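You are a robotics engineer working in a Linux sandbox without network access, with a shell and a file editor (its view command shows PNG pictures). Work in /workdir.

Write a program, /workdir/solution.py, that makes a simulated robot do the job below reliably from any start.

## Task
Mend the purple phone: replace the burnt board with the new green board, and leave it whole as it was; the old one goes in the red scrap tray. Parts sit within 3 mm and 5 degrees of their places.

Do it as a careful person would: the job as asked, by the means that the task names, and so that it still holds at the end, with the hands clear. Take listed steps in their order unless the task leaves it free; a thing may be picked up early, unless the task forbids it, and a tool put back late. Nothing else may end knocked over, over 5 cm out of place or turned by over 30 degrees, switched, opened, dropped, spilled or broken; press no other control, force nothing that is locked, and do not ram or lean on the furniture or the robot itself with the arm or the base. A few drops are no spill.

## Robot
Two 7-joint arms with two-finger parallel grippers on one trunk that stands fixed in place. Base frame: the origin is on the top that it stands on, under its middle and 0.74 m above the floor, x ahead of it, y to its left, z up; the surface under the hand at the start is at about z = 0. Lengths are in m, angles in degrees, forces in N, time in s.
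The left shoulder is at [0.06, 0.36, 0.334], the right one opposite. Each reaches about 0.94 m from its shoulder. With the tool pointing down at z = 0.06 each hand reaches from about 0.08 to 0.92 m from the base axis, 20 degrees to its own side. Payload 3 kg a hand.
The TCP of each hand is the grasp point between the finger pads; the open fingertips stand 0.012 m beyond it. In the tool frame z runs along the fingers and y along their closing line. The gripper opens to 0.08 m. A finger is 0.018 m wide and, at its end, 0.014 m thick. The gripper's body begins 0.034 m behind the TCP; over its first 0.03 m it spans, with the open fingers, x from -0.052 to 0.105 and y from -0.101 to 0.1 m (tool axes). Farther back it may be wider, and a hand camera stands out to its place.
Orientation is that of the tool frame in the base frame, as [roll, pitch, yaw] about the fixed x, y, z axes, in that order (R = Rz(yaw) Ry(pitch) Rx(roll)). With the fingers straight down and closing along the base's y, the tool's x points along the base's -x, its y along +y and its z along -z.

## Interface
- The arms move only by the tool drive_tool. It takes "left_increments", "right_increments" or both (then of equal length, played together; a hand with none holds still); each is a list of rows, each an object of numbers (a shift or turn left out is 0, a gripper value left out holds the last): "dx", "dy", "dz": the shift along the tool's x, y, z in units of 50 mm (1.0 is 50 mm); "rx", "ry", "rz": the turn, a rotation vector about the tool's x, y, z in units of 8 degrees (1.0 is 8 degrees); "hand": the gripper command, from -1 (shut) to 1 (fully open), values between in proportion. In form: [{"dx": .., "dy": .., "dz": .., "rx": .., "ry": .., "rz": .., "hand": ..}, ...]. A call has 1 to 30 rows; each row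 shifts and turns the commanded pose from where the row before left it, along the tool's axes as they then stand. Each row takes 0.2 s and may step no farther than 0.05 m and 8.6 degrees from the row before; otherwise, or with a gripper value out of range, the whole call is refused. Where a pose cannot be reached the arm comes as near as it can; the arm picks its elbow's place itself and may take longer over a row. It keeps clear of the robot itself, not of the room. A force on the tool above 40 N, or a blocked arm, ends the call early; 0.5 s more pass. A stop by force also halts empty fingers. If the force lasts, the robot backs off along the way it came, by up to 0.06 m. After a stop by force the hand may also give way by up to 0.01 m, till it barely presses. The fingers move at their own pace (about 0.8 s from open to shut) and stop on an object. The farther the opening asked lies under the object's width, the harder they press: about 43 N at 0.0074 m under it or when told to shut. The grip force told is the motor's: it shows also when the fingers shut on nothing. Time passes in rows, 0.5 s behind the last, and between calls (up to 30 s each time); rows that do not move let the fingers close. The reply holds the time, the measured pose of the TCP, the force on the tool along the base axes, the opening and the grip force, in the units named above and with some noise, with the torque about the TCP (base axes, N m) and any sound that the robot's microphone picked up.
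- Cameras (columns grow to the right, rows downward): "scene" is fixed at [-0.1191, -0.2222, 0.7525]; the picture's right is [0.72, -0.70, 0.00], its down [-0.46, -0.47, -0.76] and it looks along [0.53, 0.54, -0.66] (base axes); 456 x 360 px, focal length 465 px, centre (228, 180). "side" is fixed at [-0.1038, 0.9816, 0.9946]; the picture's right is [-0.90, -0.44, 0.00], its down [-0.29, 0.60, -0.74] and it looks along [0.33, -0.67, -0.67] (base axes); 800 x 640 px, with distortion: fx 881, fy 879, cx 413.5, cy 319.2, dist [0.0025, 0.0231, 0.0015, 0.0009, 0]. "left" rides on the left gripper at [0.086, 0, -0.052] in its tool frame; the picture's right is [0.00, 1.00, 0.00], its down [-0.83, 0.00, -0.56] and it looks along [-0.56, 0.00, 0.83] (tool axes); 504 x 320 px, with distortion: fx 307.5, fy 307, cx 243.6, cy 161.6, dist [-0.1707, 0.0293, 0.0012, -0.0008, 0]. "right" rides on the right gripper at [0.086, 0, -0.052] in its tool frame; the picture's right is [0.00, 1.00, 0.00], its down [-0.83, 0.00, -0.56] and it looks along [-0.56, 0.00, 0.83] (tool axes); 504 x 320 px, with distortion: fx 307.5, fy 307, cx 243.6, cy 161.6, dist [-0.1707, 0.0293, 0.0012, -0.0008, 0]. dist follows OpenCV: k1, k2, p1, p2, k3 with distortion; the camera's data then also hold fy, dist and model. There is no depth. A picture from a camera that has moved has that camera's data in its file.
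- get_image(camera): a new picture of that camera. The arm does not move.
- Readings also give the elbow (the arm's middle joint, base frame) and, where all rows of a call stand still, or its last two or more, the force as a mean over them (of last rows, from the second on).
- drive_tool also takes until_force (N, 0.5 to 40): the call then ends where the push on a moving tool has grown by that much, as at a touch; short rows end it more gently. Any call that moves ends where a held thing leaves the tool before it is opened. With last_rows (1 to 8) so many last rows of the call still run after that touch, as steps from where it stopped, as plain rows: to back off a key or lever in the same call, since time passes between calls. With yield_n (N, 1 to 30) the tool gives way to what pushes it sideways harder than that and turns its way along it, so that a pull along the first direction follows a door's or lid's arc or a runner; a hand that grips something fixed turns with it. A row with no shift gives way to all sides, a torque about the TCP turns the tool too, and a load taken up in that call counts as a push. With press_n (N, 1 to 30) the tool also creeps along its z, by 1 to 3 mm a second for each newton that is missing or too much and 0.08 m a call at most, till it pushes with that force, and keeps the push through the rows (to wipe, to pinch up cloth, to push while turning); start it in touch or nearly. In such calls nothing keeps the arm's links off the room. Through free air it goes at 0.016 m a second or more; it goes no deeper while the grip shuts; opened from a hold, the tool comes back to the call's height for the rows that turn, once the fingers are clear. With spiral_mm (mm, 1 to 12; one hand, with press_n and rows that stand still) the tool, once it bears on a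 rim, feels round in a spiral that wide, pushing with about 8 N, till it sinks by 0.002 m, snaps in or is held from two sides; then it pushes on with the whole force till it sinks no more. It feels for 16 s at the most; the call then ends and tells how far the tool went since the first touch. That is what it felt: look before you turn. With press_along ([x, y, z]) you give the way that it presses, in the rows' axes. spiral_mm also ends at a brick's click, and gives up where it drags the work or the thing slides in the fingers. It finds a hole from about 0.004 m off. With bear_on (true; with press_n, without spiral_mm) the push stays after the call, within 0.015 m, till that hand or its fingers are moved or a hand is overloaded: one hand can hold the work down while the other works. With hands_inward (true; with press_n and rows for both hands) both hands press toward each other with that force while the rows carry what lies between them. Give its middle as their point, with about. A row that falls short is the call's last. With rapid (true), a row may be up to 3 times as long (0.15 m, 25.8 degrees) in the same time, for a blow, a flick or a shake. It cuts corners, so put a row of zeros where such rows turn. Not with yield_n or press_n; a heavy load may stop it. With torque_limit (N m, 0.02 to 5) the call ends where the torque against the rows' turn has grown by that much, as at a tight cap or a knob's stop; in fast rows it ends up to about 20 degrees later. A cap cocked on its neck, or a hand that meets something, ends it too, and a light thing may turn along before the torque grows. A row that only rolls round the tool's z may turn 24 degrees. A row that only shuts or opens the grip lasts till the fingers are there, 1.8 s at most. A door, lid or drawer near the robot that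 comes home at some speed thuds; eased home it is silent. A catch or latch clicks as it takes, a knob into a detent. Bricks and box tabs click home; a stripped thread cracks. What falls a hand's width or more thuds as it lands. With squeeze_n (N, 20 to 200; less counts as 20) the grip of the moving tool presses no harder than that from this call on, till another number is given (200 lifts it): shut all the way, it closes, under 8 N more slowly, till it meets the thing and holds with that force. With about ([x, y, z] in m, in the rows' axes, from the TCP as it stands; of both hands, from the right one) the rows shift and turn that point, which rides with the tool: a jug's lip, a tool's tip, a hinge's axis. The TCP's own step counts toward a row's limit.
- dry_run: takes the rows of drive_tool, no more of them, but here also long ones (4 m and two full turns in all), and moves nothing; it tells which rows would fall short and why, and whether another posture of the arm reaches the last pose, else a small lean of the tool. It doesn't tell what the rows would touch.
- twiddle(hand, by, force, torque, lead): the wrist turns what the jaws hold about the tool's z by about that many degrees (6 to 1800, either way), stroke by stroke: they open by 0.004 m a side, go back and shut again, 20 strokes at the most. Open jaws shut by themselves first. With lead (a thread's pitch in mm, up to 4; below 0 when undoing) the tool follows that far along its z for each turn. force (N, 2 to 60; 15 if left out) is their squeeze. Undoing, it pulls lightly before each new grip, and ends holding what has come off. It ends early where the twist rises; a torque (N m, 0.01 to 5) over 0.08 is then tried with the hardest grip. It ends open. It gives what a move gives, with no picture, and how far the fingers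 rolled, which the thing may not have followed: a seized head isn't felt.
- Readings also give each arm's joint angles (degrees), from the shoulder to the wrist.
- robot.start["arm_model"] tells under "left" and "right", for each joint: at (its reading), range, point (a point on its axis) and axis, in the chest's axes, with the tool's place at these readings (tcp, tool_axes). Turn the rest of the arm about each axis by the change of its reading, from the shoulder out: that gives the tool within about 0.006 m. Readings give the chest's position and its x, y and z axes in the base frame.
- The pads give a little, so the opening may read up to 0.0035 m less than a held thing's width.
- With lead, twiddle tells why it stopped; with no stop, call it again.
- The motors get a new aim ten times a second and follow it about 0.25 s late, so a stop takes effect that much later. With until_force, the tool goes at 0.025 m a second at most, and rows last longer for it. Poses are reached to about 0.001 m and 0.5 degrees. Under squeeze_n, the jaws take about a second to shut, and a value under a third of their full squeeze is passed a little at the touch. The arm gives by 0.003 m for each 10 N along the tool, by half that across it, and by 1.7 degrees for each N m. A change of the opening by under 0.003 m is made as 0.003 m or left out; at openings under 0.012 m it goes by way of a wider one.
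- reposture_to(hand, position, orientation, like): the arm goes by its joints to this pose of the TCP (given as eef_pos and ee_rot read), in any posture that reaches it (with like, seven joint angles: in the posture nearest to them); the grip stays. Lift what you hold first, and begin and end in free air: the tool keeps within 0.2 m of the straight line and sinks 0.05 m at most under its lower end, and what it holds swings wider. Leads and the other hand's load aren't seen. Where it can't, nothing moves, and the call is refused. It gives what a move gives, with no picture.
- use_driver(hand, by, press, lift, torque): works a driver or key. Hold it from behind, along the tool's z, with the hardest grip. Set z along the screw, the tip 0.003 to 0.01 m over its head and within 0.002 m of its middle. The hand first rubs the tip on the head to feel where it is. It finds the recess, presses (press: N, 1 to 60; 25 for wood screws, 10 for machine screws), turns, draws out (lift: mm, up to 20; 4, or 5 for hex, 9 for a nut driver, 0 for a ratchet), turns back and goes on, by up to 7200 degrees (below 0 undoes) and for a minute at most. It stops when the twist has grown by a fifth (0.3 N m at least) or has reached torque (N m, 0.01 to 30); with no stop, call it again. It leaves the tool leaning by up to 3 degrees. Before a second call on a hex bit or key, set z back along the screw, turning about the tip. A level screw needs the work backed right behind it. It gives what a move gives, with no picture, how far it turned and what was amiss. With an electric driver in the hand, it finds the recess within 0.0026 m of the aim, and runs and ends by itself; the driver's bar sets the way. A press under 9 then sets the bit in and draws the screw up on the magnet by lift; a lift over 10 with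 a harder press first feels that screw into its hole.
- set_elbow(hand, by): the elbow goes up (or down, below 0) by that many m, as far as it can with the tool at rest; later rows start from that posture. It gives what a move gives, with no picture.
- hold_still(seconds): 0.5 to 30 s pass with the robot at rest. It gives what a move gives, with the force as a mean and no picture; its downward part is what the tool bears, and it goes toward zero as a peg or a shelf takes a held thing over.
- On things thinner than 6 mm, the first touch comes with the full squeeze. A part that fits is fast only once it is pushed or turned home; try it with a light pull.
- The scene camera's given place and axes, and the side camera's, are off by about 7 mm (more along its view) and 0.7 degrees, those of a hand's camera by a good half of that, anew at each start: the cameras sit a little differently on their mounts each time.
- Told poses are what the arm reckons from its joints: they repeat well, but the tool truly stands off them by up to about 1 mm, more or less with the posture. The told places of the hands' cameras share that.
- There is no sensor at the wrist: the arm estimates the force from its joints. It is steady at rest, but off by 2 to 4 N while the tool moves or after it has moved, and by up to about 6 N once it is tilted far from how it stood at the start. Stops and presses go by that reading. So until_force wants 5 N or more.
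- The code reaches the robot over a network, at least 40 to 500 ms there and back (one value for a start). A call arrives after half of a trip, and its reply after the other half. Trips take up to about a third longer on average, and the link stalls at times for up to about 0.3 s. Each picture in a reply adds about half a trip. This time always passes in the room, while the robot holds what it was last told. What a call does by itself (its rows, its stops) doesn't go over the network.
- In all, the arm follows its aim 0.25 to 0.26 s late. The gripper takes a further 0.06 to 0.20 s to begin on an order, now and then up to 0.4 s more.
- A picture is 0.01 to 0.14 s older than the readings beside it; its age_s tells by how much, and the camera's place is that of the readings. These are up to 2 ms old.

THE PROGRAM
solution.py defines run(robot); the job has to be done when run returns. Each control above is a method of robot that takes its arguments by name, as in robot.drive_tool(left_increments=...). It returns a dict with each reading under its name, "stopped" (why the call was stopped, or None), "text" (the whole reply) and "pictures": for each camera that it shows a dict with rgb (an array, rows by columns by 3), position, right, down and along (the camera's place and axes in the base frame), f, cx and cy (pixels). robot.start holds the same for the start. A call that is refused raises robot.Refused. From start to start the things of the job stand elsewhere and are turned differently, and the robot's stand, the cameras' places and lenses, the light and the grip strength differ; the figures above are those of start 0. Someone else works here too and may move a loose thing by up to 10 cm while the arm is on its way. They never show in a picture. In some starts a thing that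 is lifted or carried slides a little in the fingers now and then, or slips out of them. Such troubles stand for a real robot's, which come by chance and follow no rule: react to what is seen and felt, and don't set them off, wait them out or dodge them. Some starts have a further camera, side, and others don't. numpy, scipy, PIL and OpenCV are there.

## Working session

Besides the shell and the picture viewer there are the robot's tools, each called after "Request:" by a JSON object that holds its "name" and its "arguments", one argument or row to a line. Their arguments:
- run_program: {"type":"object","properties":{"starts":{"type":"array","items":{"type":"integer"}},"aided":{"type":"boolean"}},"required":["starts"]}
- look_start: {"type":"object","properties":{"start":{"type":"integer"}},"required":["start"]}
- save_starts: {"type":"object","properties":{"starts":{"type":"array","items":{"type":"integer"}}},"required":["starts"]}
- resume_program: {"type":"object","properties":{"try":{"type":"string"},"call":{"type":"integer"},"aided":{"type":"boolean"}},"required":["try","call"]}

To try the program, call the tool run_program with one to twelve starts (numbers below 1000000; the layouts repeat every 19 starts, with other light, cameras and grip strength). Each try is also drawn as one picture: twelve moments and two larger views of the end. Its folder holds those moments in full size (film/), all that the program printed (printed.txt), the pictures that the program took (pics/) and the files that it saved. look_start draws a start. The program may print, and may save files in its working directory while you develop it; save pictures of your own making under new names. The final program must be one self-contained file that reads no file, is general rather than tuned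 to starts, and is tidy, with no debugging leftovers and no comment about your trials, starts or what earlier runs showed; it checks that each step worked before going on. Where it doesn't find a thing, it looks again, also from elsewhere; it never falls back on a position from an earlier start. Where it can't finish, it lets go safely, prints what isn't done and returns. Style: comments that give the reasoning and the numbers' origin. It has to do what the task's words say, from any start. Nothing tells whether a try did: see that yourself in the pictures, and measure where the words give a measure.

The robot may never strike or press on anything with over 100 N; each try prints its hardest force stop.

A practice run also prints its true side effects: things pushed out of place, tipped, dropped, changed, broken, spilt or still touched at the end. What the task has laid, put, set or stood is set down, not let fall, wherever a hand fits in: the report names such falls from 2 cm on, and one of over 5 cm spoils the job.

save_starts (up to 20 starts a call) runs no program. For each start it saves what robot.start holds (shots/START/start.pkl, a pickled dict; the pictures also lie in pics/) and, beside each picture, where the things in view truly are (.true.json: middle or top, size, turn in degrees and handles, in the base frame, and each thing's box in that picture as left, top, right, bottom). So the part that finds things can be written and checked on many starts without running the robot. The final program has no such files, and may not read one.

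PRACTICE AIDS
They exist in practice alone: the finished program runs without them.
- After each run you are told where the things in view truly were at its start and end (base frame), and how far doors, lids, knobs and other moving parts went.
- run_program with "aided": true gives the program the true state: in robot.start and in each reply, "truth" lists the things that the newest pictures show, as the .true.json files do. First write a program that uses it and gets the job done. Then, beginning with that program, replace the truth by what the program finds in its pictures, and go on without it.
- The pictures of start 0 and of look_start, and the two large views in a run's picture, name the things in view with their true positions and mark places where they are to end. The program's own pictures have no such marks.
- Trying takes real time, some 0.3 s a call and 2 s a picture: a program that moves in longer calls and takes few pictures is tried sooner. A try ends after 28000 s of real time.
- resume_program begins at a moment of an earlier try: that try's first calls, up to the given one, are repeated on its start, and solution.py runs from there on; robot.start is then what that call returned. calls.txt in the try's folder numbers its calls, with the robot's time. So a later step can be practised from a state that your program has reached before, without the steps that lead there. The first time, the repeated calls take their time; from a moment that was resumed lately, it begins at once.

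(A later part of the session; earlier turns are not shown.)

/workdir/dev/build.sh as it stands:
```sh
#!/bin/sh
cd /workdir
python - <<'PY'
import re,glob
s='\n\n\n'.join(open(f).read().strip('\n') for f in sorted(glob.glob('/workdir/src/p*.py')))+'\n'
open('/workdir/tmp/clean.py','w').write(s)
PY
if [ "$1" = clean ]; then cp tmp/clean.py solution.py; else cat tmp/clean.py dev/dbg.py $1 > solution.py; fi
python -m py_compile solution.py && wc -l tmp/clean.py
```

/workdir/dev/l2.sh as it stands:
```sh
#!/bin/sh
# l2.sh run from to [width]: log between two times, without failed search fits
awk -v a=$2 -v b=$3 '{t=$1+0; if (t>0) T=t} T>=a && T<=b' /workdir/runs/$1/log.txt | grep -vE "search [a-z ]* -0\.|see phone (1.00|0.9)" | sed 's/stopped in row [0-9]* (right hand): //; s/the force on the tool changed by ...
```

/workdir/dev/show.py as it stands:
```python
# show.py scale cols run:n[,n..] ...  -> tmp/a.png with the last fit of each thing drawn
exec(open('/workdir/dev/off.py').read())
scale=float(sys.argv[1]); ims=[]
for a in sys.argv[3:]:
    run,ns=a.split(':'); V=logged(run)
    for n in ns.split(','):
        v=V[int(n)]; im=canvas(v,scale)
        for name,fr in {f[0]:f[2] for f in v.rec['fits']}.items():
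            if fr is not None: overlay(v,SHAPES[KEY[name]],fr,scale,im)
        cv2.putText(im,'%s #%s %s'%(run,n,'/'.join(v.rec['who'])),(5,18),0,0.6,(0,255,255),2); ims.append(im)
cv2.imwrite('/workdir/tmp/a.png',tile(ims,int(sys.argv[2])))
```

Request:
{"name": "run_program", "arguments": {
  "starts": [401,402,410,412,413,414,415,416,417,418,419,420],
  "aided": true
}}

```text
start 401: the program ran to its end; ended at 380 s after 342 calls; force stops 0; side effects: none; picture: runs/053_start401/film.png
truly, at the start (base frame, m): new green board middle [0.246, 0.309, 0.016], turned -95.0 degrees; purple back cover middle [0.325, 0.15, 0.035], turned -90.0 degrees; scrap top [0.38, 0.305, 0.004], turned -90.0 degrees; leaflet middle [0.591, 0.198, 0.133], turned -95.0 degrees; red scrap tray middle [0.38, 0.305, 0.01], turned -90.0 degrees; clamped phone middle [0.329, 0.15, 0.019], turned -90.0 degrees; port board rest middle [0.243, 0.309, 0.007], turned -95.0 degrees
truly, at the end (base frame, m): new green board middle [0.28, 0.149, 0.034], turned -90.0 degrees; purple back cover middle [0.324, 0.149, 0.035], turned -90.0 degrees; burnt board middle [0.38, 0.306, 0.007], turned -90.0 degrees; scrap top [0.38, 0.305, 0.004], turned -90.0 degrees; clamped phone middle [0.328, 0.149, 0.019], turned -89.0 degrees; red scrap tray middle [0.38, 0.305, 0.01], turned -90.0 degrees; port board rest middle [0.243, 0.309, 0.007], turned -95.0 degrees; leaflet middle [0.591, 0.198, 0.133], turned -95.0 degrees; green battery cell middle [0.324, -0.255, 0.013], turned -90.0 degrees; green battery cell middle [0.362, -0.255, 0.013], turned -90.0 degrees; white cell rest middle [0.305, -0.255, 0.003], turned -90.0 degrees
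175 s: new board: it has to be gripped anew
179 s: new board: it left the fingers
247 s: speaker: it has to be gripped anew
375 s: OK

start 402: the program ran to its end; ended at 341 s after 292 calls; force stops 0; side effects: none; picture: runs/053_start402/film.png
truly, at the start (base frame, m): new green board middle [0.234, 0.17, 0.016], turned -102.0 degrees; purple back cover middle [0.325, 0.05, 0.035], turned -90.0 degrees; scrap top [0.38, 0.205, 0.004], turned -90.0 degrees; leaflet middle [0.564, 0.005, 0.133], turned -97.0 degrees; red scrap tray middle [0.38, 0.205, 0.01], turned -90.0 degrees; port board rest middle [0.232, 0.171, 0.007], turned -102.0 degrees; leaflet middle [0.619, -0.53, 0.133], turned -90.0 degrees
truly, at the end (base frame, m): new green board middle [0.281, 0.05, 0.034], turned -90.0 degrees; purple back cover middle [0.325, 0.05, 0.035], turned -90.0 degrees; burnt board middle [0.387, 0.205, 0.007], turned -89.0 degrees; scrap top [0.38, 0.205, 0.004], turned -90.0 degrees; clamped phone middle [0.329, 0.05, 0.019], turned -90.0 degrees; port board rest middle [0.232, 0.171, 0.007], turned -102.0 degrees; red scrap tray middle [0.38, 0.205, 0.01], turned -90.0 degrees; leaflet middle [0.564, 0.005, 0.133], turned -97.0 degrees; green battery cell middle [0.324, -0.355, 0.013], turned -90.0 degrees; green battery cell middle [0.362, -0.355, 0.013], turned -90.0 degrees; green battery cell middle [0.286, -0.355, 0.013], turned -90.0 degrees; white cell rest middle [0.305, -0.355, 0.003], turned -90.0 degrees
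336 s: OK

start 410: the program ran to its end; ended at 357 s after 316 calls; force stops 0; side effects: none; picture: runs/053_start410/film.png
truly, at the start (base frame, m): new green board middle [0.245, 0.229, 0.016], turned -94.0 degrees; purple back cover middle [0.325, 0.05, 0.035], turned -90.0 degrees; scrap top [0.371, 0.175, 0.004], turned -170.0 degrees; leaflet middle [0.57, -0.023, 0.133], turned -97.0 degrees; clamped phone middle [0.329, 0.05, 0.019], turned -90.0 degrees; red scrap tray middle [0.371, 0.175, 0.01], turned -170.0 degrees
truly, at the end (base frame, m): new green board middle [0.28, 0.049, 0.034], turned -90.0 degrees; purple back cover middle [0.324, 0.049, 0.035], turned -90.0 degrees; burnt board middle [0.372, 0.174, 0.007], turned -170.0 degrees; scrap top [0.372, 0.175, 0.004], turned -170.0 degrees; clamped phone middle [0.328, 0.049, 0.019], turned -90.0 degrees; red scrap tray middle [0.372, 0.175, 0.01], turned -170.0 degrees; leaflet middle [0.57, -0.023, 0.133], turned -97.0 degrees; port board rest middle [0.242, 0.229, 0.007], turned -94.0 degrees; green battery cell middle [0.324, -0.355, 0.013], turned -90.0 degrees; green battery cell middle [0.362, -0.355, 0.013], turned -90.0 degrees; green battery cell middle [0.286, -0.355, 0.013], turned -90.0 degrees; white cell rest middle [0.305, -0.355, 0.003], turned -90.0 degrees; green battery cell middle [0.248, -0.355, 0.013], turned -90.0 degrees
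352 s: OK

start 412: the program ran to its end; ended at 308 s after 285 calls; force stops 0; side effects: none; picture: runs/053_start412/film.png
truly, at the start (base frame, m): new green board middle [0.209, 0.169, 0.016], turned -110.0 degrees; purple back cover middle [0.325, 0.05, 0.035], turned -90.0 degrees; scrap top [0.38, 0.205, 0.004], turned -90.0 degrees; leaflet middle [0.579, -0.024, 0.133], turned -92.0 degrees; red scrap tray middle [0.38, 0.205, 0.01], turned -90.0 degrees; clamped phone middle [0.329, 0.05, 0.019], turned -90.0 degrees; port board rest middle [0.207, 0.169, 0.007], turned -110.0 degrees
truly, at the end (base frame, m): new green board middle [0.28, 0.048, 0.034], turned -89.0 degrees; purple back cover middle [0.324, 0.049, 0.035], turned -89.0 degrees; burnt board middle [0.381, 0.205, 0.007], turned -90.0 degrees; scrap top [0.38, 0.206, 0.004], turned -90.0 degrees; clamped phone middle [0.328, 0.049, 0.019], turned -89.0 degrees; red scrap tray middle [0.38, 0.206, 0.01], turned -90.0 degrees; port board rest middle [0.207, 0.169, 0.007], turned -110.0 degrees; leaflet middle [0.579, -0.024, 0.133], turned -92.0 degrees; green battery cell middle [0.324, -0.355, 0.013], turned -90.0 degrees; green battery cell middle [0.362, -0.355, 0.013], turned -90.0 degrees; white cell rest middle [0.305, -0.355, 0.003], turned -90.0 degrees
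303 s: OK

start 413: the program ran to its end; ended at 399 s after 284 calls; force stops 0; side effects: none; picture: runs/053_start413/film.png
truly, at the start (base frame, m): new green board middle [0.276, 0.197, 0.016], turned -83.0 degrees; purple back cover middle [0.325, 0.05, 0.035], turned -90.0 degrees; scrap top [0.38, 0.205, 0.004], turned -90.0 degrees; leaflet middle [0.606, 0.017, 0.133], turned -85.0 degrees; red scrap tray middle [0.38, 0.205, 0.01], turned -90.0 degrees; clamped phone middle [0.329, 0.05, 0.019], turned -90.0 degrees; port board rest middle [0.274, 0.197, 0.007], turned -83.0 degrees
truly, at the end (base frame, m): new green board middle [0.281, 0.049, 0.034], turned -89.0 degrees; purple back cover middle [0.325, 0.05, 0.035], turned -90.0 degrees; burnt board middle [0.381, 0.205, 0.007], turned -90.0 degrees; scrap top [0.38, 0.205, 0.004], turned -90.0 degrees; clamped phone middle [0.329, 0.05, 0.019], turned -90.0 degrees; port board rest middle [0.274, 0.197, 0.007], turned -83.0 degrees; red scrap tray middle [0.38, 0.205, 0.01], turned -90.0 degrees; leaflet middle [0.606, 0.017, 0.133], turned -85.0 degrees; green battery cell middle [0.324, -0.355, 0.013], turned -90.0 degrees; green battery cell middle [0.362, -0.355, 0.013], turned -90.0 degrees; green battery cell middle [0.286, -0.355, 0.013], turned -90.0 degrees; white cell rest middle [0.305, -0.355, 0.003], turned -90.0 degrees
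394 s: OK

start 414: the program ran to its end; ended at 325 s after 301 calls; force stops 0; side effects: none; picture: runs/053_start414/film.png
truly, at the start (base frame, m): new green board middle [0.272, 0.305, 0.016], turned -115.0 degrees; purple back cover middle [0.325, 0.1, 0.035], turned -90.0 degrees; scrap top [0.38, 0.255, 0.004], turned -90.0 degrees; leaflet middle [0.591, 0.223, 0.133], turned -91.0 degrees; clamped phone middle [0.329, 0.1, 0.019], turned -90.0 degrees; red scrap tray middle [0.38, 0.255, 0.01], turned -90.0 degrees; port board rest middle [0.27, 0.306, 0.007], turned -115.0 degrees
truly, at the end (base frame, m): new green board middle [0.28, 0.099, 0.034], turned -90.0 degrees; purple back cover middle [0.324, 0.099, 0.035], turned -90.0 degrees; burnt board middle [0.381, 0.255, 0.007], turned -90.0 degrees; scrap top [0.38, 0.255, 0.004], turned -90.0 degrees; clamped phone middle [0.328, 0.099, 0.019], turned -90.0 degrees; red scrap tray middle [0.38, 0.255, 0.01], turned -90.0 degrees; port board rest middle [0.27, 0.306, 0.007], turned -115.0 degrees; leaflet middle [0.591, 0.223, 0.133], turned -91.0 degrees; green battery cell middle [0.324, -0.305, 0.013], turned -90.0 degrees; green battery cell middle [0.286, -0.305, 0.013], turned -90.0 degrees; green battery cell middle [0.362, -0.305, 0.013], turned -90.0 degrees; white cell rest middle [0.305, -0.305, 0.003], turned -90.0 degrees; green battery cell middle [0.248, -0.305, 0.013], turned -90.0 degrees
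167 s: new board: the arm fell short
320 s: OK

start 415: the program ran to its end; ended at 381 s after 342 calls; force stops 0; side effects: none; picture: runs/053_start415/film.png
truly, at the start (base frame, m): new green board middle [0.166, 0.218, 0.016], turned -89.0 degrees; purple back cover middle [0.275, 0.1, 0.035], turned -90.0 degrees; scrap top [0.33, 0.255, 0.004], turned -90.0 degrees; leaflet middle [0.569, 0.176, 0.133], turned -91.0 degrees; clamped phone middle [0.279, 0.1, 0.019], turned -90.0 degrees; red scrap tray middle [0.33, 0.255, 0.01], turned -90.0 degrees
truly, at the end (base frame, m): new green board middle [0.23, 0.098, 0.034], turned -89.0 degrees; purple back cover middle [0.274, 0.099, 0.035], turned -90.0 degrees; burnt board middle [0.33, 0.255, 0.007], turned -90.0 degrees; scrap top [0.33, 0.256, 0.004], turned -90.0 degrees; clamped phone middle [0.278, 0.099, 0.019], turned -89.0 degrees; port board rest middle [0.164, 0.218, 0.007], turned -89.0 degrees; red scrap tray middle [0.33, 0.256, 0.01], turned -90.0 degrees; leaflet middle [0.569, 0.176, 0.133], turned -91.0 degrees
204 s: new board: it has to be gripped anew
376 s: OK

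start 416: the program ran to its end; ended at 390 s after 298 calls; force stops 0; side effects: none; picture: runs/053_start416/film.png
truly, at the start (base frame, m): new green board middle [0.292, 0.204, 0.016], turned -79.0 degrees; purple back cover middle [0.325, 0.05, 0.035], turned -90.0 degrees; scrap top [0.38, 0.205, 0.004], turned -90.0 degrees; leaflet middle [0.552, 0.034, 0.133], turned -93.0 degrees; clamped phone middle [0.329, 0.05, 0.019], turned -90.0 degrees; green battery cell middle [0.362, -0.355, 0.013], turned -90.0 degrees; red scrap tray middle [0.38, 0.205, 0.01], turned -90.0 degrees; green battery cell middle [0.324, -0.355, 0.013], turned -90.0 degrees; white cell rest middle [0.305, -0.355, 0.003], turned -90.0 degrees; green battery cell middle [0.286, -0.355, 0.013], turned -90.0 degrees
truly, at the end (base frame, m): new green board middle [0.281, 0.05, 0.034], turned -90.0 degrees; purple back cover middle [0.325, 0.05, 0.035], turned -90.0 degrees; burnt board middle [0.381, 0.206, 0.007], turned -90.0 degrees; scrap top [0.38, 0.206, 0.004], turned -90.0 degrees; clamped phone middle [0.329, 0.05, 0.019], turned -90.0 degrees; leaflet middle [0.552, 0.034, 0.133], turned -93.0 degrees; port board rest middle [0.289, 0.203, 0.007], turned -79.0 degrees; red scrap tray middle [0.38, 0.206, 0.01], turned -90.0 degrees; green battery cell middle [0.324, -0.355, 0.013], turned -90.0 degrees; green battery cell middle [0.362, -0.355, 0.013], turned -90.0 degrees; green battery cell middle [0.286, -0.355, 0.013], turned -90.0 degrees; white cell rest middle [0.305, -0.355, 0.003], turned -90.0 degrees
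385 s: OK

start 417: the program ran to its end; ended at 384 s after 301 calls; force stops 0; side effects: none; picture: runs/053_start417/film.png
truly, at the start (base frame, m): new green board middle [0.283, 0.231, 0.016], turned -112.0 degrees; purple back cover middle [0.325, 0.05, 0.035], turned -90.0 degrees; scrap top [0.38, 0.205, 0.004], turned -90.0 degrees; leaflet middle [0.586, 0.052, 0.133], turned -93.0 degrees; red scrap tray middle [0.38, 0.205, 0.01], turned -90.0 degrees; clamped phone middle [0.329, 0.05, 0.019], turned -90.0 degrees; port board rest middle [0.28, 0.232, 0.007], turned -112.0 degrees
truly, at the end (base frame, m): new green board middle [0.28, 0.049, 0.034], turned -90.0 degrees; purple back cover middle [0.324, 0.05, 0.035], turned -90.0 degrees; burnt board middle [0.38, 0.206, 0.007], turned -90.0 degrees; scrap top [0.38, 0.205, 0.004], turned -90.0 degrees; clamped phone middle [0.328, 0.05, 0.019], turned -90.0 degrees; red scrap tray middle [0.38, 0.205, 0.01], turned -90.0 degrees; port board rest middle [0.28, 0.232, 0.007], turned -112.0 degrees; leaflet middle [0.586, 0.052, 0.133], turned -93.0 degrees; green battery cell middle [0.324, -0.355, 0.013], turned -90.0 degrees; green battery cell middle [0.286, -0.355, 0.013], turned -90.0 degrees; green battery cell middle [0.362, -0.355, 0.013], turned -90.0 degrees; white cell rest middle [0.305, -0.355, 0.003], turned -90.0 degrees; green battery cell middle [0.248, -0.355, 0.013], turned -90.0 degrees
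378 s: OK

start 418: the program ran to its end; ended at 349 s after 281 calls; force stops 0; side effects: none; picture: runs/053_start418/film.png
truly, at the start (base frame, m): new green board middle [0.239, 0.234, 0.016], turned -79.0 degrees; purple back cover middle [0.325, 0.1, 0.035], turned -90.0 degrees; scrap top [0.38, 0.255, 0.004], turned -90.0 degrees; leaflet middle [0.582, 0.171, 0.133], turned -93.0 degrees; clamped phone middle [0.329, 0.1, 0.019], turned -90.0 degrees; red scrap tray middle [0.38, 0.255, 0.01], turned -90.0 degrees
truly, at the end (base frame, m): new green board middle [0.28, 0.098, 0.034], turned -89.0 degrees; purple back cover middle [0.324, 0.099, 0.035], turned -89.0 degrees; burnt board middle [0.38, 0.254, 0.007], turned -90.0 degrees; scrap top [0.38, 0.254, 0.004], turned -90.0 degrees; clamped phone middle [0.328, 0.099, 0.019], turned -89.0 degrees; port board rest middle [0.237, 0.234, 0.007], turned -79.0 degrees; red scrap tray middle [0.38, 0.254, 0.01], turned -90.0 degrees; leaflet middle [0.582, 0.171, 0.133], turned -93.0 degrees
344 s: OK

start 419: the program ran to its end; ended at 473 s after 324 calls; force stops 0; side effects: none; picture: runs/053_start419/film.png
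truly, at the start (base frame, m): new green board middle [0.255, 0.213, 0.016], turned -77.0 degrees; purple back cover middle [0.325, 0.05, 0.035], turned -90.0 degrees; scrap top [0.38, 0.205, 0.004], turned -90.0 degrees; leaflet middle [0.562, -0.012, 0.133], turned -86.0 degrees; red scrap tray middle [0.38, 0.205, 0.01], turned -90.0 degrees; clamped phone middle [0.329, 0.05, 0.019], turned -90.0 degrees; green battery cell middle [0.362, -0.355, 0.013], turned -90.0 degrees; green battery cell middle [0.324, -0.355, 0.013], turned -90.0 degrees; port board rest middle [0.253, 0.212, 0.007], turned -77.0 degrees; white cell rest middle [0.305, -0.355, 0.003], turned -90.0 degrees; green battery cell middle [0.286, -0.355, 0.013], turned -90.0 degrees
truly, at the end (base frame, m): new green board middle [0.28, 0.048, 0.034], turned -89.0 degrees; purple back cover middle [0.324, 0.049, 0.035], turned -89.0 degrees; burnt board middle [0.384, 0.205, 0.007], turned -90.0 degrees; scrap top [0.38, 0.206, 0.004], turned -90.0 degrees; clamped phone middle [0.328, 0.049, 0.019], turned -89.0 degrees; red scrap tray middle [0.38, 0.206, 0.01], turned -90.0 degrees; leaflet middle [0.562, -0.012, 0.133], turned -86.0 degrees; port board rest middle [0.253, 0.212, 0.007], turned -77.0 degrees; green battery cell middle [0.324, -0.355, 0.013], turned -90.0 degrees; green battery cell middle [0.362, -0.355, 0.013], turned -90.0 degrees; green battery cell middle [0.286, -0.355, 0.013], turned -90.0 degrees; white cell rest middle [0.305, -0.355, 0.003], turned -90.0 degrees
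213 s: new board: it left the fingers
467 s: OK

start 420: the program ran to its end; ended at 391 s after 313 calls; force stops 0; side effects: none; picture: runs/053_start420/film.png
truly, at the start (base frame, m): new green board middle [0.246, 0.309, 0.016], turned -95.0 degrees; purple back cover middle [0.325, 0.15, 0.035], turned -90.0 degrees; scrap top [0.38, 0.305, 0.004], turned -90.0 degrees; leaflet middle [0.591, 0.198, 0.133], turned -95.0 degrees; red scrap tray middle [0.38, 0.305, 0.01], turned -90.0 degrees; port board rest middle [0.243, 0.309, 0.007], turned -95.0 degrees; clamped phone middle [0.329, 0.15, 0.019], turned -90.0 degrees
truly, at the end (base frame, m): new green board middle [0.28, 0.149, 0.034], turned -89.0 degrees; purple back cover middle [0.324, 0.149, 0.035], turned -90.0 degrees; burnt board middle [0.381, 0.307, 0.007], turned -90.0 degrees; scrap top [0.38, 0.306, 0.004], turned -90.0 degrees; clamped phone middle [0.328, 0.149, 0.019], turned -90.0 degrees; red scrap tray middle [0.38, 0.306, 0.01], turned -90.0 degrees; port board rest middle [0.243, 0.309, 0.007], turned -95.0 degrees; leaflet middle [0.591, 0.198, 0.133], turned -95.0 degrees
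197 s: new board: it has to be gripped anew
386 s: OK
```

```bash
cd /workdir; dev/l2.sh 053_start414 150 182 230; echo; dev/l2.sh 053_start401 172 182 170; dev/l2.sh 053_start401 232 262 170; echo; dev/l2.sh 053_start419 205 240 170; ls runs/053_start419; cat runs/053_start419/printed.txt
```

```text
 150.2 stop: touch [374.5 254.9 17.5 yaw 0.3 tilt 0.2] F [-0.2 0.4 2.3] gap 0.0449
 150.2 release at [374.5 254.9 17.5 yaw 0.3 tilt 0.2] part-seat [100.6 155.7 -27. 0.2 0. -0.1] hold [-0. -0.1 -0. -0.1 0.1 0.3]
 153.3 #32 scrap/set_down see burnt board 0.96 [375.2 254.9 3.8 yaw -0.2 tilt 0.0] T ([0.381, 0.255, 0.007], 0.0, 0)
 153.3 #33 scrap/in_tray see scrap tray 0.98 [381.5 254.9 0.1 yaw -0.0 tilt 0.0] T ([0.38, 0.255, 0.01], 0.0, 0)
 153.3 TAKE new board
 156.8 #34 see new board 0.95 [265.9 308.4 13.3 yaw -25.5 tilt 0.0] T ([0.272, 0.305, 0.016], -25.0, 0)
 164.3 #35 see new board 0.97 [266.0 308.3 13.1 yaw -25.5 tilt 0.0] T ([0.272, 0.305, 0.016], -25.0, 0)
new board: the arm fell short; trying again
 168.4 INSERT new board
 172.0 #36 insert/line_up/carry see new board 0.99 [275.3 99.3 42.5 yaw 0.0 tilt 0.1] T ([0.282, 0.1, 0.045], 0.0, 0)
 173.6 #37 insert/line_up see new board 0.99 [274.7 98.5 39.6 yaw 0.5 tilt 0.2] T ([0.281, 0.099, 0.043], 1.0, 0)
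 177.8 stop: touch [272.7 98.7 47.1 yaw 0.3 tilt 0.4] F [-0.6 0.3 0.1] gap 0.0449

 172.8 #35 see new board 0.87 [238.1 309.5 13.9 yaw -5.1 tilt 0.0] T ([0.246, 0.309, 0.016], -5.0, 0)
 175.2 #36 take see new board 0.87 [239.1 308.4 43.4 yaw -4.8 tilt 0.2] T ([0.246, 0.308, 0.046], -5.0, 0)
 175.2 gap 44.7 hold [-4.9 0.1 4.2 -0. 25. -0.1] F [ 0.7 0.4 -1.8]
 175.2 INSERT new board
new board: it has to be gripped anew
 175.2 LAY_ASIDE new board
 179.0 stop: the held thing left the tool; the commanded pose is now th [235.7 -5.1 60.3 yaw -0.8 tilt 25.1] F [1.1 2.2 0. ] gap 0.0257
new board: it left the fingers; trying again
 180.7 HUNT new board
 235.1 #45 see speaker -0.39 [276.7 30.3 0.6 yaw 10.2 tilt 0.0] d T ([0.284, 0.032, 0.002], 16.0, 0)
 235.1 #45 search speaker 1.00 [284.5 31.9 0.5 yaw 15.6 tilt 0.0] T ([0.284, 0.032, 0.002], 16.0, 0)
 235.1 grasp [-1. 0. 13.5] turn -0 rel tilt 0 tool [283.5 31.7 14.0 yaw 15.6 tilt 0.0] room 0.015 bite 4.2
 238.3 #46 see speaker 1.00 [283.8 31.6 0.5 yaw 15.4 tilt 0.0] T ([0.284, 0.032, 0.002], 16.0, 0)
 238.3 grasp [-1. 0. 13.5] turn -0 rel tilt 0 tool [282.8 31.3 14.0 yaw 15.4 tilt 0.0] room 0.015 bite 4.2
 244.6 #47 see speaker 1.00 [283.5 31.5 0.4 yaw 15.6 tilt 0.0] T ([0.284, 0.032, 0.002], 16.0, 0)
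 247.2 #48 take see speaker 0.99 [284.4 30.8 44.2 yaw 15.5 tilt 0.1] T ([0.285, 0.031, 0.047], 16.0, 0)
 247.2 gap 47.3 hold [-5.1 0.1 0.6 -0. -0.1 -0. ] F [ 1.3 -0.9 -1.1]
 247.2 INSERT speaker
speaker: it has to be gripped anew
 247.2 LAY_ASIDE speaker
 248.4 #49 insert/lay_aside/carry see speaker 0.99 [269.7 30.2 44.5 yaw 0.2 tilt 0.1] T ([0.27, 0.03, 0.047], 0.0, 0)
 254.0 stop: touch [269.2 30.3 13.9 yaw -0.3 tilt 0.2] F [1.6 0.2 2. ] gap 0.0473
 254.0 release at [269.2 30.3 13.9 yaw -0.3 tilt 0.2] part-seat [ -12.2 -118.4 -32.4 -0. -0.1 -0.8] hold [-5.2 -0.1 0.7 0. 0.1 -0. ]
 257.7 #50 insert/lay_aside/set_down see speaker 1.00 [270.4 30.0 0.5 yaw -0.1 tilt 0.0] T ([0.27, 0.03, 0.002], 0.0, 0)
 257.7 TAKE speaker
 260.2 #51 see speaker 1.00 [269.9 29.5 0.5 yaw -0.3 tilt 0.0] T ([0.27, 0.03, 0.002], 0.0, 0)

 207.2 #35 see new board 0.97 [248.1 211.1 12.8 yaw 13.2 tilt 0.0] T ([0.255, 0.213, 0.016], 13.0, 0)
 210.5 #36 take see new board 0.97 [249.4 211.0 42.8 yaw 13.3 tilt 0.0] T ([0.255, 0.213, 0.046], 13.0, 0)
 210.5 gap 44.9 hold [-1.4 0. 0.8 0.2 -0.2 -0.2] F [-0.6 -1. -0.1]
 210.5 INSERT new board
 213.4 stop: the held thing left the tool; the commanded pose is now the [272.0 57.4 57.7 yaw 0.9 tilt 0.5] F [ 0.6 0.3 -0.1] gap 0.0257
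new board: it left the fingers; trying again
 215.7 HUNT new board
 222.3 #37 hunt/search see new board 0.00 d T ([0.274, 0.089, 0.028], 2.0, 27)
 222.3 #37 hunt/search search new board(U) -0.18 [268.9 87.0 13.0 yaw 7.5 tilt 0.0] d T ([0.274, 0.089, 0.028], 2.0, 27)
calls.txt
film
film.png
log.txt
pics
printed.txt
q.pkl
solution.py
views.pkl
213 s: new board: it left the fingers
467 s: OK
```

```bash
cd /workdir; dev/l2.sh 053_start419 222 300 190; python dev/show.py 1.5 2 053_start419:37,38,39,40
```

```text
 222.3 #37 hunt/search see new board 0.00 d T ([0.274, 0.089, 0.028], 2.0, 27)
 222.3 #37 hunt/search search new board(U) -0.18 [268.9 87.0 13.0 yaw 7.5 tilt 0.0] d T ([0.274, 0.089, 0.028], 2.0, 27)
 244.4 #39 hunt/search search new board 0.84 [266.6 86.9 25.2 yaw 1.7 tilt 27.2] T ([0.274, 0.089, 0.028], 2.0, 27)
 244.4 #39 hunt/search search new board(U) -0.23 [268.0 87.2 12.9 yaw 5.5 tilt 0.0] d T ([0.274, 0.089, 0.028], 2.0, 27)
 244.4 TAKE new board
 267.1 #41 see new board 0.93 [266.9 86.3 25.5 yaw 1.2 tilt 27.2] T ([0.274, 0.089, 0.028], 2.0, 27)
 274.5 #42 see new board 0.99 [266.9 86.2 25.4 yaw 1.4 tilt 27.2] T ([0.274, 0.089, 0.028], 2.0, 27)
 279.3 #43 take see new board 0.96 [267.3 85.5 66.8 yaw 1.5 tilt 26.7] T ([0.274, 0.088, 0.07], 2.0, 27)
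 279.3 gap 44.9 hold [-0.3 -0. 0.8 -0.1 -0.1 -0.3] F [ 1.7 -1. -2.2]
 279.3 INSERT new board
 282.8 #44 insert/line_up/carry see new board 1.00 [272.0 48.0 42.7 yaw 0.6 tilt 0.3] T ([0.279, 0.048, 0.046], 1.0, 0)
 285.6 #45 insert/line_up see new board 1.00 [273.2 47.7 39.4 yaw 0.6 tilt 0.3] T ([0.28, 0.048, 0.043], 1.0, 0)
 290.4 stop: touch [273.9 48.0 46.2 yaw 0.3 tilt 0.4] F [-0.5 -0.8 1.7] gap 0.0449
 297.9 heard: snap -> open 4
 299.3 press 24 from z 46.2 -0.1:[0, 0, 1] -0.2:[-1, -1, 5] -0.2:[-1, 0, 7] -0.3:[-2, -2, 13] -0.4:[0, -2, 15] -0.5:[-2, -3, 17] -1.6:[-1, -2, 18] -1.6:[0, 4, 7]
 299.3 release at [273.6 48.1 44.6 yaw 0.3 tilt 0.3] part-seat [-0.4 0.2 -0.2 0.2 0.4 -0.1] hold [ 0. 0. 0.6 -0.1 0.1 -0.4]
```

View /workdir/tmp/a.png

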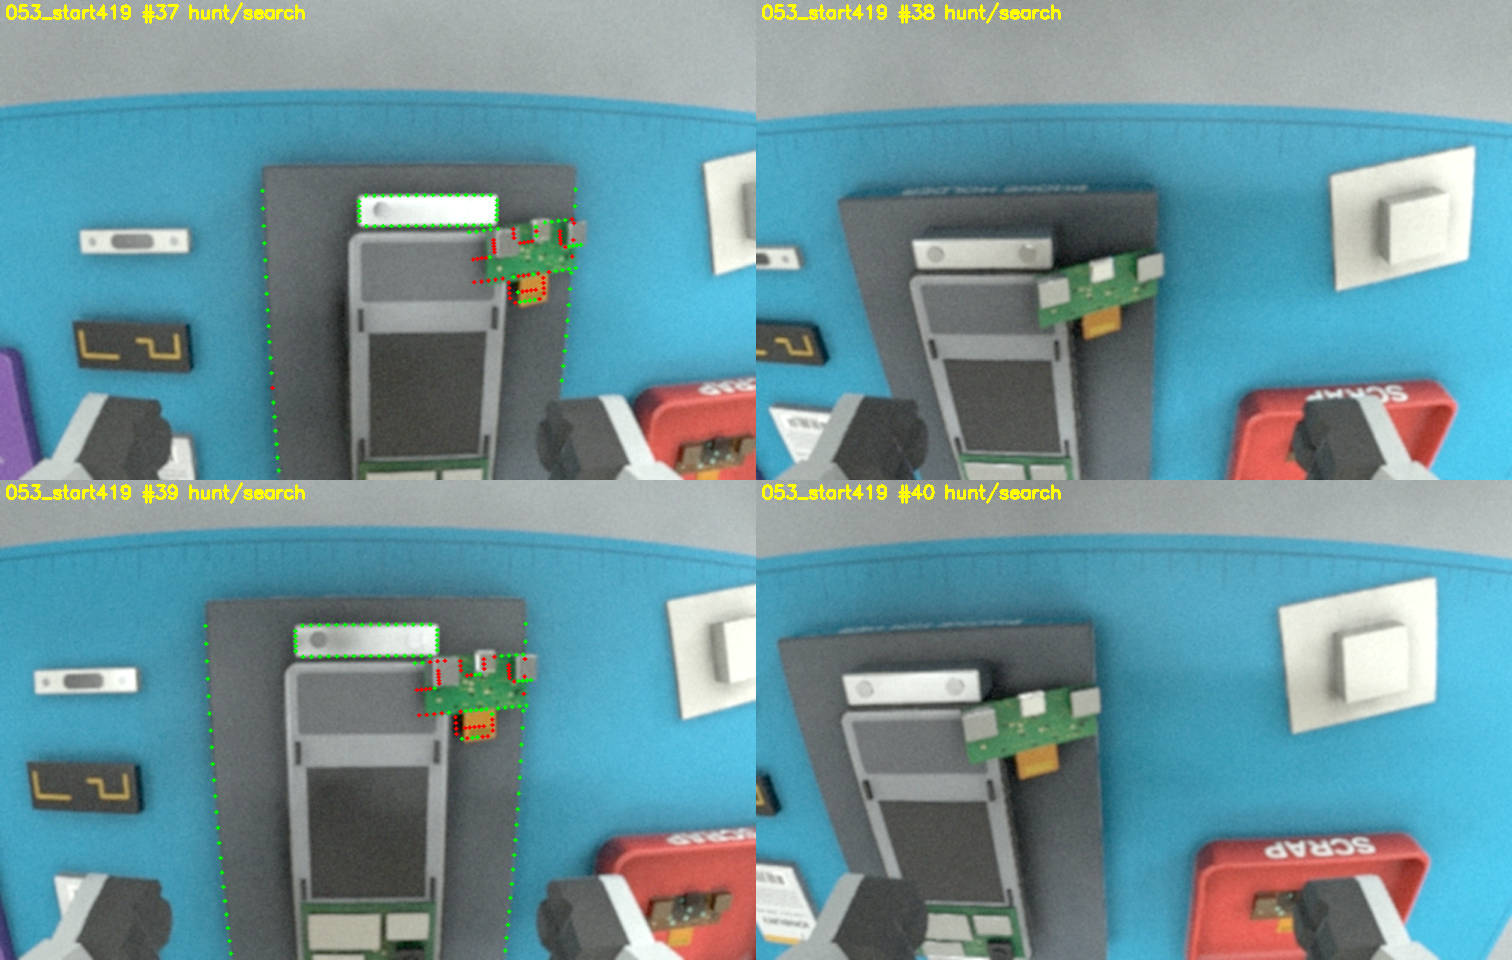

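```bash
cd /workdir; cat dev/flip.py | head -50; dev/build.sh dev/flip.py
```

```text
# dev: lays parts aside upside down (by the hand-over, in reverse), and then reports a trouble
FLIP = dict(done=set()); WHICH = ('battery', 'speaker', 'new board', 'burnt board')
_turn, _hand_over = Job.turn_over, Job.hand_over
def flipper(name):
    f = getattr(Job, name)
    def wrapped(self, part):
        if part.name in FLIP['done'] or part.name not in WHICH or (name == 'insert' and part is not self.new): return f(self, part)
        FLIP['done'].add(part.name); say('FLIP', part.name)
        global TIP
        rng = np.random.default_rng(int(self.survey[0].rgb.sum()) % 9973 + len(FLIP['done']))
        part.frame = level(*(part.spot + (0, self.holder.frame[1, 3])))
        spot = self.free_spot
        yaw = rng.uniform(-70, 70) if part is not self.cover else rng.uniform(-15, 15)
        self.free_spot = lambda *a: spot(*a) @ level(0, 0, 0, yaw)
        ho = self.hand_over
        def deep(p):
            global TIP
            keep = TIP; TIP -= 0
            try: return ho(p)
            finally: TIP = keep
        self.hand_over = deep
        try: _turn(self, part)
        finally: del self.free_spot, self.hand_over
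        raise Trouble('flipped, yaw %.0f' % yaw)
    setattr(Job, name, wrapped)
for name in ('lay_aside', 'scrap', 'insert'): flipper(name)
1544 tmp/clean.py
```

Request:
{"name": "run_program", "arguments": {
  "starts": [16,2],
  "aided": true
}}

```text
start 16: the program ran to its end; ended at 1166 s after 752 calls; force stops 0; side effects: none; picture: runs/054_start16/film.png
truly, at the start (base frame, m): new green board middle [0.166, 0.218, 0.016], turned -89.0 degrees; purple back cover middle [0.275, 0.1, 0.035], turned -90.0 degrees; scrap top [0.33, 0.255, 0.004], turned -90.0 degrees; leaflet middle [0.568, 0.176, 0.133], turned -91.0 degrees; clamped phone middle [0.279, 0.1, 0.019], turned -90.0 degrees; red scrap tray middle [0.33, 0.255, 0.01], turned -90.0 degrees
truly, at the end (base frame, m): new green board middle [0.23, 0.098, 0.034], turned -90.0 degrees; purple back cover middle [0.274, 0.099, 0.035], turned -90.0 degrees; burnt board middle [0.332, 0.256, 0.007], turned -91.0 degrees; scrap top [0.33, 0.256, 0.004], turned -90.0 degrees; clamped phone middle [0.278, 0.099, 0.019], turned -90.0 degrees; port board rest middle [0.164, 0.218, 0.007], turned -89.0 degrees; red scrap tray middle [0.33, 0.256, 0.01], turned -90.0 degrees; leaflet middle [0.568, 0.176, 0.133], turned -91.0 degrees; green battery cell middle [0.274, -0.305, 0.013], turned -90.0 degrees; green battery cell middle [0.312, -0.305, 0.013], turned -90.0 degrees; green battery cell middle [0.236, -0.305, 0.013], turned -90.0 degrees
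209 s: battery: flipped, yaw -51
428 s: speaker: flipped, yaw -45
642 s: burnt board: flipped, yaw -63
783 s: new board: flipped, yaw 47
842 s: new board: it left the fingers
931 s: new board: it has to be gripped anew
1161 s: OK

start 2: the program ran to its end; ended at 983 s after 687 calls; force stops 0; side effects: none; picture: runs/054_start2/film.png
truly, at the start (base frame, m): new green board middle [0.246, 0.309, 0.016], turned -95.0 degrees; purple back cover middle [0.325, 0.15, 0.035], turned -90.0 degrees; scrap top [0.38, 0.305, 0.004], turned -90.0 degrees; leaflet middle [0.591, 0.198, 0.133], turned -95.0 degrees; clamped phone middle [0.329, 0.15, 0.019], turned -90.0 degrees; red scrap tray middle [0.38, 0.305, 0.01], turned -90.0 degrees; green battery cell middle [0.362, -0.255, 0.013], turned -90.0 degrees; port board rest middle [0.243, 0.309, 0.007], turned -95.0 degrees; green battery cell middle [0.324, -0.255, 0.013], turned -90.0 degrees; white cell rest middle [0.305, -0.255, 0.003], turned -90.0 degrees; green battery cell middle [0.286, -0.255, 0.013], turned -90.0 degrees
truly, at the end (base frame, m): new green board middle [0.279, 0.149, 0.034], turned -90.0 degrees; purple back cover middle [0.323, 0.149, 0.035], turned -90.0 degrees; burnt board middle [0.379, 0.305, 0.007], turned 90.0 degrees; scrap top [0.38, 0.306, 0.004], turned -90.0 degrees; clamped phone middle [0.327, 0.149, 0.019], turned -90.0 degrees; red scrap tray middle [0.38, 0.306, 0.01], turned -90.0 degrees; port board rest middle [0.243, 0.309, 0.007], turned -95.0 degrees; leaflet middle [0.591, 0.198, 0.133], turned -95.0 degrees; green battery cell middle [0.324, -0.255, 0.013], turned -90.0 degrees; green battery cell middle [0.286, -0.255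, 0.013], turned -90.0 degrees; green battery cell middle [0.362, -0.255, 0.013], turned -90.0 degrees
160 s: battery: flipped, yaw -16
208 s: battery: it left the fingers
403 s: speaker: flipped, yaw -19
592 s: burnt board: flipped, yaw 40
714 s: new board: flipped, yaw 62
978 s: OK
```

```bash
cd /workdir; cp -r src tmp/src_v5; dev/build.sh dev/drop.py
```

```text
1544 tmp/clean.py
```

Request:
{"name": "run_program", "arguments": {
  "starts": [421,429,433,434],
  "aided": true
}}

```text
start 421: the program ran to its end; ended at 637 s after 307 calls; force stops 0; side effects: none; picture: runs/055_start421/film.png
truly, at the start (base frame, m): new green board middle [0.234, 0.17, 0.016], turned -102.0 degrees; purple back cover middle [0.325, 0.05, 0.035], turned -90.0 degrees; scrap top [0.38, 0.205, 0.004], turned -90.0 degrees; leaflet middle [0.564, 0.005, 0.133], turned -97.0 degrees; red scrap tray middle [0.38, 0.205, 0.01], turned -90.0 degrees; clamped phone middle [0.329, 0.05, 0.019], turned -90.0 degrees; port board rest middle [0.232, 0.171, 0.007], turned -102.0 degrees
truly, at the end (base frame, m): new green board middle [0.234, 0.17, 0.016], turned -102.0 degrees; white speaker bar middle [0.27, -0.07, 0.002], turned -90.0 degrees; silver battery pack middle [0.39, -0.07, 0.003], turned -89.0 degrees; black aerial cover middle [0.315, -0.07, 0.004], turned -90.0 degrees; purple back cover middle [0.375, -0.165, 0.005], turned -90.0 degrees; burnt board middle [0.293, 0.119, 0.012], turned -76.0 degrees; scrap top [0.38, 0.205, 0.004], turned -90.0 degrees; green battery cell middle [0.248, -0.355, 0.013], turned -90.0 degrees; green battery cell middle [0.286, -0.355, 0.013], turned -90.0 degrees; clamped phone middle [0.329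, 0.05, 0.019], turned -90.0 degrees; green battery cell middle [0.324, -0.355, 0.013], turned -90.0 degrees; white cell rest middle [0.305, -0.355, 0.003], turned -90.0 degrees; green battery cell middle [0.362, -0.355, 0.013], turned -90.0 degrees; port board rest middle [0.232, 0.171, 0.007], turned -102.0 degrees; leaflet middle [0.564, 0.005, 0.133], turned -97.0 degrees; red scrap tray middle [0.38, 0.205, 0.01], turned -90.0 degrees
48 s: back cover: dropped [([1, -34, 31], 2.0, 24)]
109 s: aerial: dropped [([-14, -90, 4], -3.0, 0)]
174 s: battery: dropped [([19, -42, 28], -1.0, 28)]
236 s: speaker: dropped [([-54, -108, 2], 0.0, 0)]
293 s: burnt board: dropped [([-33, 69, 12], 14.0, 155)]
617 s: Stopped: the burnt board was not found. Not done: scrap the burnt board; put in the new bo

start 429: the program ran to its end; ended at 760 s after 341 calls; force stops 1, the hardest at 40 N; side effects: none; picture: runs/055_start429/film.png
truly, at the start (base frame, m): new green board middle [0.245, 0.229, 0.016], turned -94.0 degrees; purple back cover middle [0.325, 0.05, 0.035], turned -90.0 degrees; scrap top [0.371, 0.175, 0.004], turned -170.0 degrees; leaflet middle [0.57, -0.023, 0.133], turned -97.0 degrees; clamped phone middle [0.329, 0.05, 0.019], turned -90.0 degrees; red scrap tray middle [0.371, 0.175, 0.01], turned -170.0 degrees
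truly, at the end (base frame, m): new green board middle [0.245, 0.229, 0.016], turned -94.0 degrees; white speaker bar middle [0.27, -0.07, 0.002], turned -90.0 degrees; silver battery pack middle [0.39, -0.07, 0.003], turned -90.0 degrees; black aerial cover middle [0.315, -0.073, 0.004], turned -84.0 degrees; purple back cover middle [0.385, -0.165, 0.005], turned -90.0 degrees; burnt board middle [0.345, 0.139, 0.019], turned -113.0 degrees; scrap top [0.371, 0.175, 0.004], turned -170.0 degrees; green battery cell middle [0.248, -0.355, 0.013], turned -90.0 degrees; clamped phone middle [0.328, 0.049, 0.019], turned -89.0 degrees; green battery cell middle [0.286, -0.355, 0.013], turned -90.0 degrees; green battery cell middle [0.324, -0.355, 0.013], turned -90.0 degrees; white cell rest middle [0.305, -0.355, 0.003], turned -90.0 degrees; green battery cell middle [0.362, -0.355, 0.013], turned -90.0 degrees; leaflet middle [0.57, -0.023, 0.133], turned -97.0 degrees; red scrap tray middle [0.371, 0.175, 0.01], turned -170.0 degrees; port board rest middle [0.242, 0.229, 0.007], turned -94.0 degrees
67 s: back cover: dropped [([16, -71, 16], -2.0, 21)]
136 s: aerial: dropped [([-37, -38, 30], 0.0, 27)]
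217 s: battery: dropped [([27, -57, 18], 0.0, 0)]
255 s: LIMIT ['take', 'approach']
260 s: battery: it left the fingers
331 s: speaker: dropped [([-58, -115, 2], -16.0, 0)]
401 s: burnt board: dropped [([19, 89, 19], -23.0, 28)]
738 s: Stopped: the burnt board was not found. Not done: scrap the burnt board; put in the new bo

start 433: the program ran to its end; ended at 1117 s after 713 calls; force stops 0; side effects: none; picture: runs/055_start433/film.png
truly, at the start (base frame, m): new green board middle [0.272, 0.305, 0.016], turned -115.0 degrees; purple back cover middle [0.325, 0.1, 0.035], turned -90.0 degrees; scrap top [0.38, 0.255, 0.004], turned -90.0 degrees; leaflet middle [0.591, 0.223, 0.133], turned -91.0 degrees; clamped phone middle [0.329, 0.1, 0.019], turned -90.0 degrees; red scrap tray middle [0.38, 0.255, 0.01], turned -90.0 degrees; port board rest middle [0.27, 0.306, 0.007], turned -115.0 degrees; green battery cell middle [0.362, -0.305, 0.013], turned -90.0 degrees; green battery cell middle [0.324, -0.305, 0.013], turned -90.0 degrees
truly, at the end (base frame, m): new green board middle [0.275, 0.099, 0.034], turned -89.0 degrees; purple back cover middle [0.319, 0.099, 0.035], turned -89.0 degrees; burnt board middle [0.381, 0.256, 0.007], turned -90.0 degrees; scrap top [0.38, 0.256, 0.004], turned -90.0 degrees; clamped phone middle [0.323, 0.099, 0.019], turned -89.0 degrees; red scrap tray middle [0.38, 0.256, 0.01], turned -90.0 degrees; port board rest middle [0.27, 0.306, 0.007], turned -115.0 degrees; leaflet middle [0.591, 0.223, 0.133], turned -91.0 degrees; green battery cell middle [0.324, -0.305, 0.013], turned -90.0 degrees; green battery cell middle [0.362, -0.305, 0.013], turned -90.0 degrees; white cell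 rest middle [0.305, -0.305, 0.003], turned -90.0 degrees
46 s: back cover: dropped [([10, -76, 15], 0.0, 20)]
105 s: aerial: dropped [([-41, -38, 30], 0.0, 27)]
174 s: battery: dropped [([49, -93, 3], -4.0, 0)]
234 s: speaker: dropped [([-49, -68, 13], 0.0, 28)]
296 s: burnt board: dropped [([-32, 39, 29], -3.0, 29)]
679 s: new board: it has to be gripped anew
680 s: new board: dropped [([-40, 158, 5], -1.0, 5)]
717 s: new board: the fingers did not get round it
760 s: new board: it has to be gripped anew
817 s: speaker: dropped [([-37, -79, 11], -15.0, 20)]
852 s: speaker: it has to be gripped anew
902 s: battery: dropped [([-2, -3, 36], 2.0, 1)]
966 s: aerial: dropped [([-43, -15, 37], -1.0, 11)]
1035 s: back cover: dropped [([17, -71, 16], 0.0, 22)]
1070 s: back cover: it has to be gripped anew
1112 s: OK

start 434: the program ran to its end; ended at 888 s after 479 calls; force stops 0; side effects: none; picture: runs/055_start434/film.png
truly, at the start (base frame, m): new green board middle [0.166, 0.218, 0.016], turned -89.0 degrees; purple back cover middle [0.275, 0.1, 0.035], turned -90.0 degrees; scrap top [0.33, 0.255, 0.004], turned -90.0 degrees; leaflet middle [0.569, 0.176, 0.133], turned -91.0 degrees; clamped phone middle [0.279, 0.1, 0.019], turned -90.0 degrees; red scrap tray middle [0.33, 0.255, 0.01], turned -90.0 degrees; port board rest middle [0.164, 0.218, 0.007], turned -89.0 degrees; green battery cell middle [0.312, -0.305, 0.013], turned -90.0 degrees
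truly, at the end (base frame, m): new green board middle [0.299, -0.015, 0.01], turned -89.0 degrees; silver battery pack middle [0.25, -0.02, 0.003], turned -90.0 degrees; black aerial cover middle [0.314, -0.022, 0.004], turned -91.0 degrees; purple back cover middle [0.385, -0.115, 0.005], turned -90.0 degrees; burnt board middle [0.332, 0.255, 0.007], turned -90.0 degrees; scrap top [0.33, 0.255, 0.004], turned -90.0 degrees; red scrap tray middle [0.33, 0.255, 0.01], turned -90.0 degrees; port board rest middle [0.164, 0.218, 0.007], turned -89.0 degrees; clamped phone middle [0.279, 0.099, 0.019], turned -90.0 degrees; leaflet middle [0.569, 0.176, 0.133], turned -91.0 degrees
79 s: back cover: dropped [([43, -89, 12], -1.0, 15)]
144 s: aerial: dropped [([-43, -29, 32], -27.0, 29)]
211 s: battery: dropped [([63, -72, 12], 0.0, 26)]
273 s: speaker: dropped [([-58, -53, 17], 4.0, 0)]
333 s: burnt board: dropped [([-27, 84, 3], 31.0, 180)]
409 s: new board: it has to be gripped anew
411 s: new board: dropped [([-95, 91, 4], -88.0, 180)]
556 s: new board: it left the fingers
866 s: Stopped: the new board was not found. Not done: put in the new board; put in the speaker;
```

```bash
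cd /workdir; dev/l2.sh 055_start421 293 345 150 | grep -v phone; echo; dev/l2.sh 055_start429 401 455 150| grep -v phone; echo; dev/l2.sh 055_start434 535 610 150| grep -v phone
```

```text
 293.2 DROP burnt board [([-33, 69, 12], 14.0, 155)]
burnt board: dropped [([-33, 69, 12], 14.0, 155)]; trying again
 295.2 HUNT burnt board
 300.1 #51 hunt/search see burnt board 0.00 d T ([0.293, 0.119, 0.012], 14.0, 155)
 300.1 #51 hunt/search search burnt board(U) -0.33 [300.1 121.1 13.9 yaw -166.7 tilt 0.0] d T ([0.293, 0.119, 0.012], 14.0, 155)
 320.3 #53 hunt/search see burnt board 0.00 d T ([0.293, 0.119, 0.012], 14.0, 155)
 320.3 #53 hunt/search search burnt board(U) -0.33 [297.9 124.1 13.8 yaw -162.0 tilt 0.0] d T ([0.293, 0.119, 0.012], 14.0, 155)
 342.0 #55 hunt/search see burnt board 0.00 d T ([0.293, 0.119, 0.012], 14.0, 155)
 342.0 #55 hunt/search search burnt board(U) -0.10 [356.7 169.8 13.9 yaw -131.3 tilt 0.0] d T ([0.293, 0.119, 0.012], 14.0, 155)

 403.5 HUNT burnt board
 410.9 #58 hunt/search see burnt board 0.00 d T ([0.345, 0.139, 0.019], -23.0, 28)
 410.9 #58 hunt/search search burnt board(U) -0.32 [422.2 205.1 -0.1 yaw 11.7 tilt 0.0] d T ([0.345, 0.139, 0.019], -23.0, 28)
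 432.6 #60 hunt/search see burnt board 0.00 d T ([0.345, 0.139, 0.019], -23.0, 28)
 432.6 #60 hunt/search search burnt board(U) -0.21 [227.2 98.6 13.3 yaw 180.0 tilt 0.0] d T ([0.345, 0.139, 0.019], -23.0, 28)

 540.6 heard: thud -> open 0
 540.6 stop: stopped in row 4 (left hand): the held thing left the tool; the commanded pose is now the [382.8 -15.1 122.0 yaw -90.0 tilt 0.3] F [ 1.1 
new board: it left the fingers; trying again
 557.1 HUNT new board
 563.5 #79 hunt/search see new board 0.00 d T ([0.299, -0.015, 0.01], 1.0, 180)
 563.5 #79 hunt/search search new board(U) -0.23 [307.4 -14.7 13.0 yaw 178.6 tilt 0.0] d T ([0.299, -0.015, 0.01], 1.0, 180)
 585.6 #81 hunt/search see new board 0.00 d T ([0.299, -0.015, 0.01], 1.0, 180)
 585.6 #81 hunt/search search new board(U) -0.33 [315.0 -112.5 13.1 yaw -179.4 tilt 0.0] d T ([0.299, -0.015, 0.01], 1.0, 180)
 606.9 #83 hunt/search see new board 0.00 d T ([0.299, -0.015, 0.01], 1.0, 180)
 606.9 #83 hunt/search search new board(U) -0.23 [305.0 -18.4 12.9 yaw -179.5 tilt 0.0] d T ([0.299, -0.015, 0.01], 1.0, 180)
```

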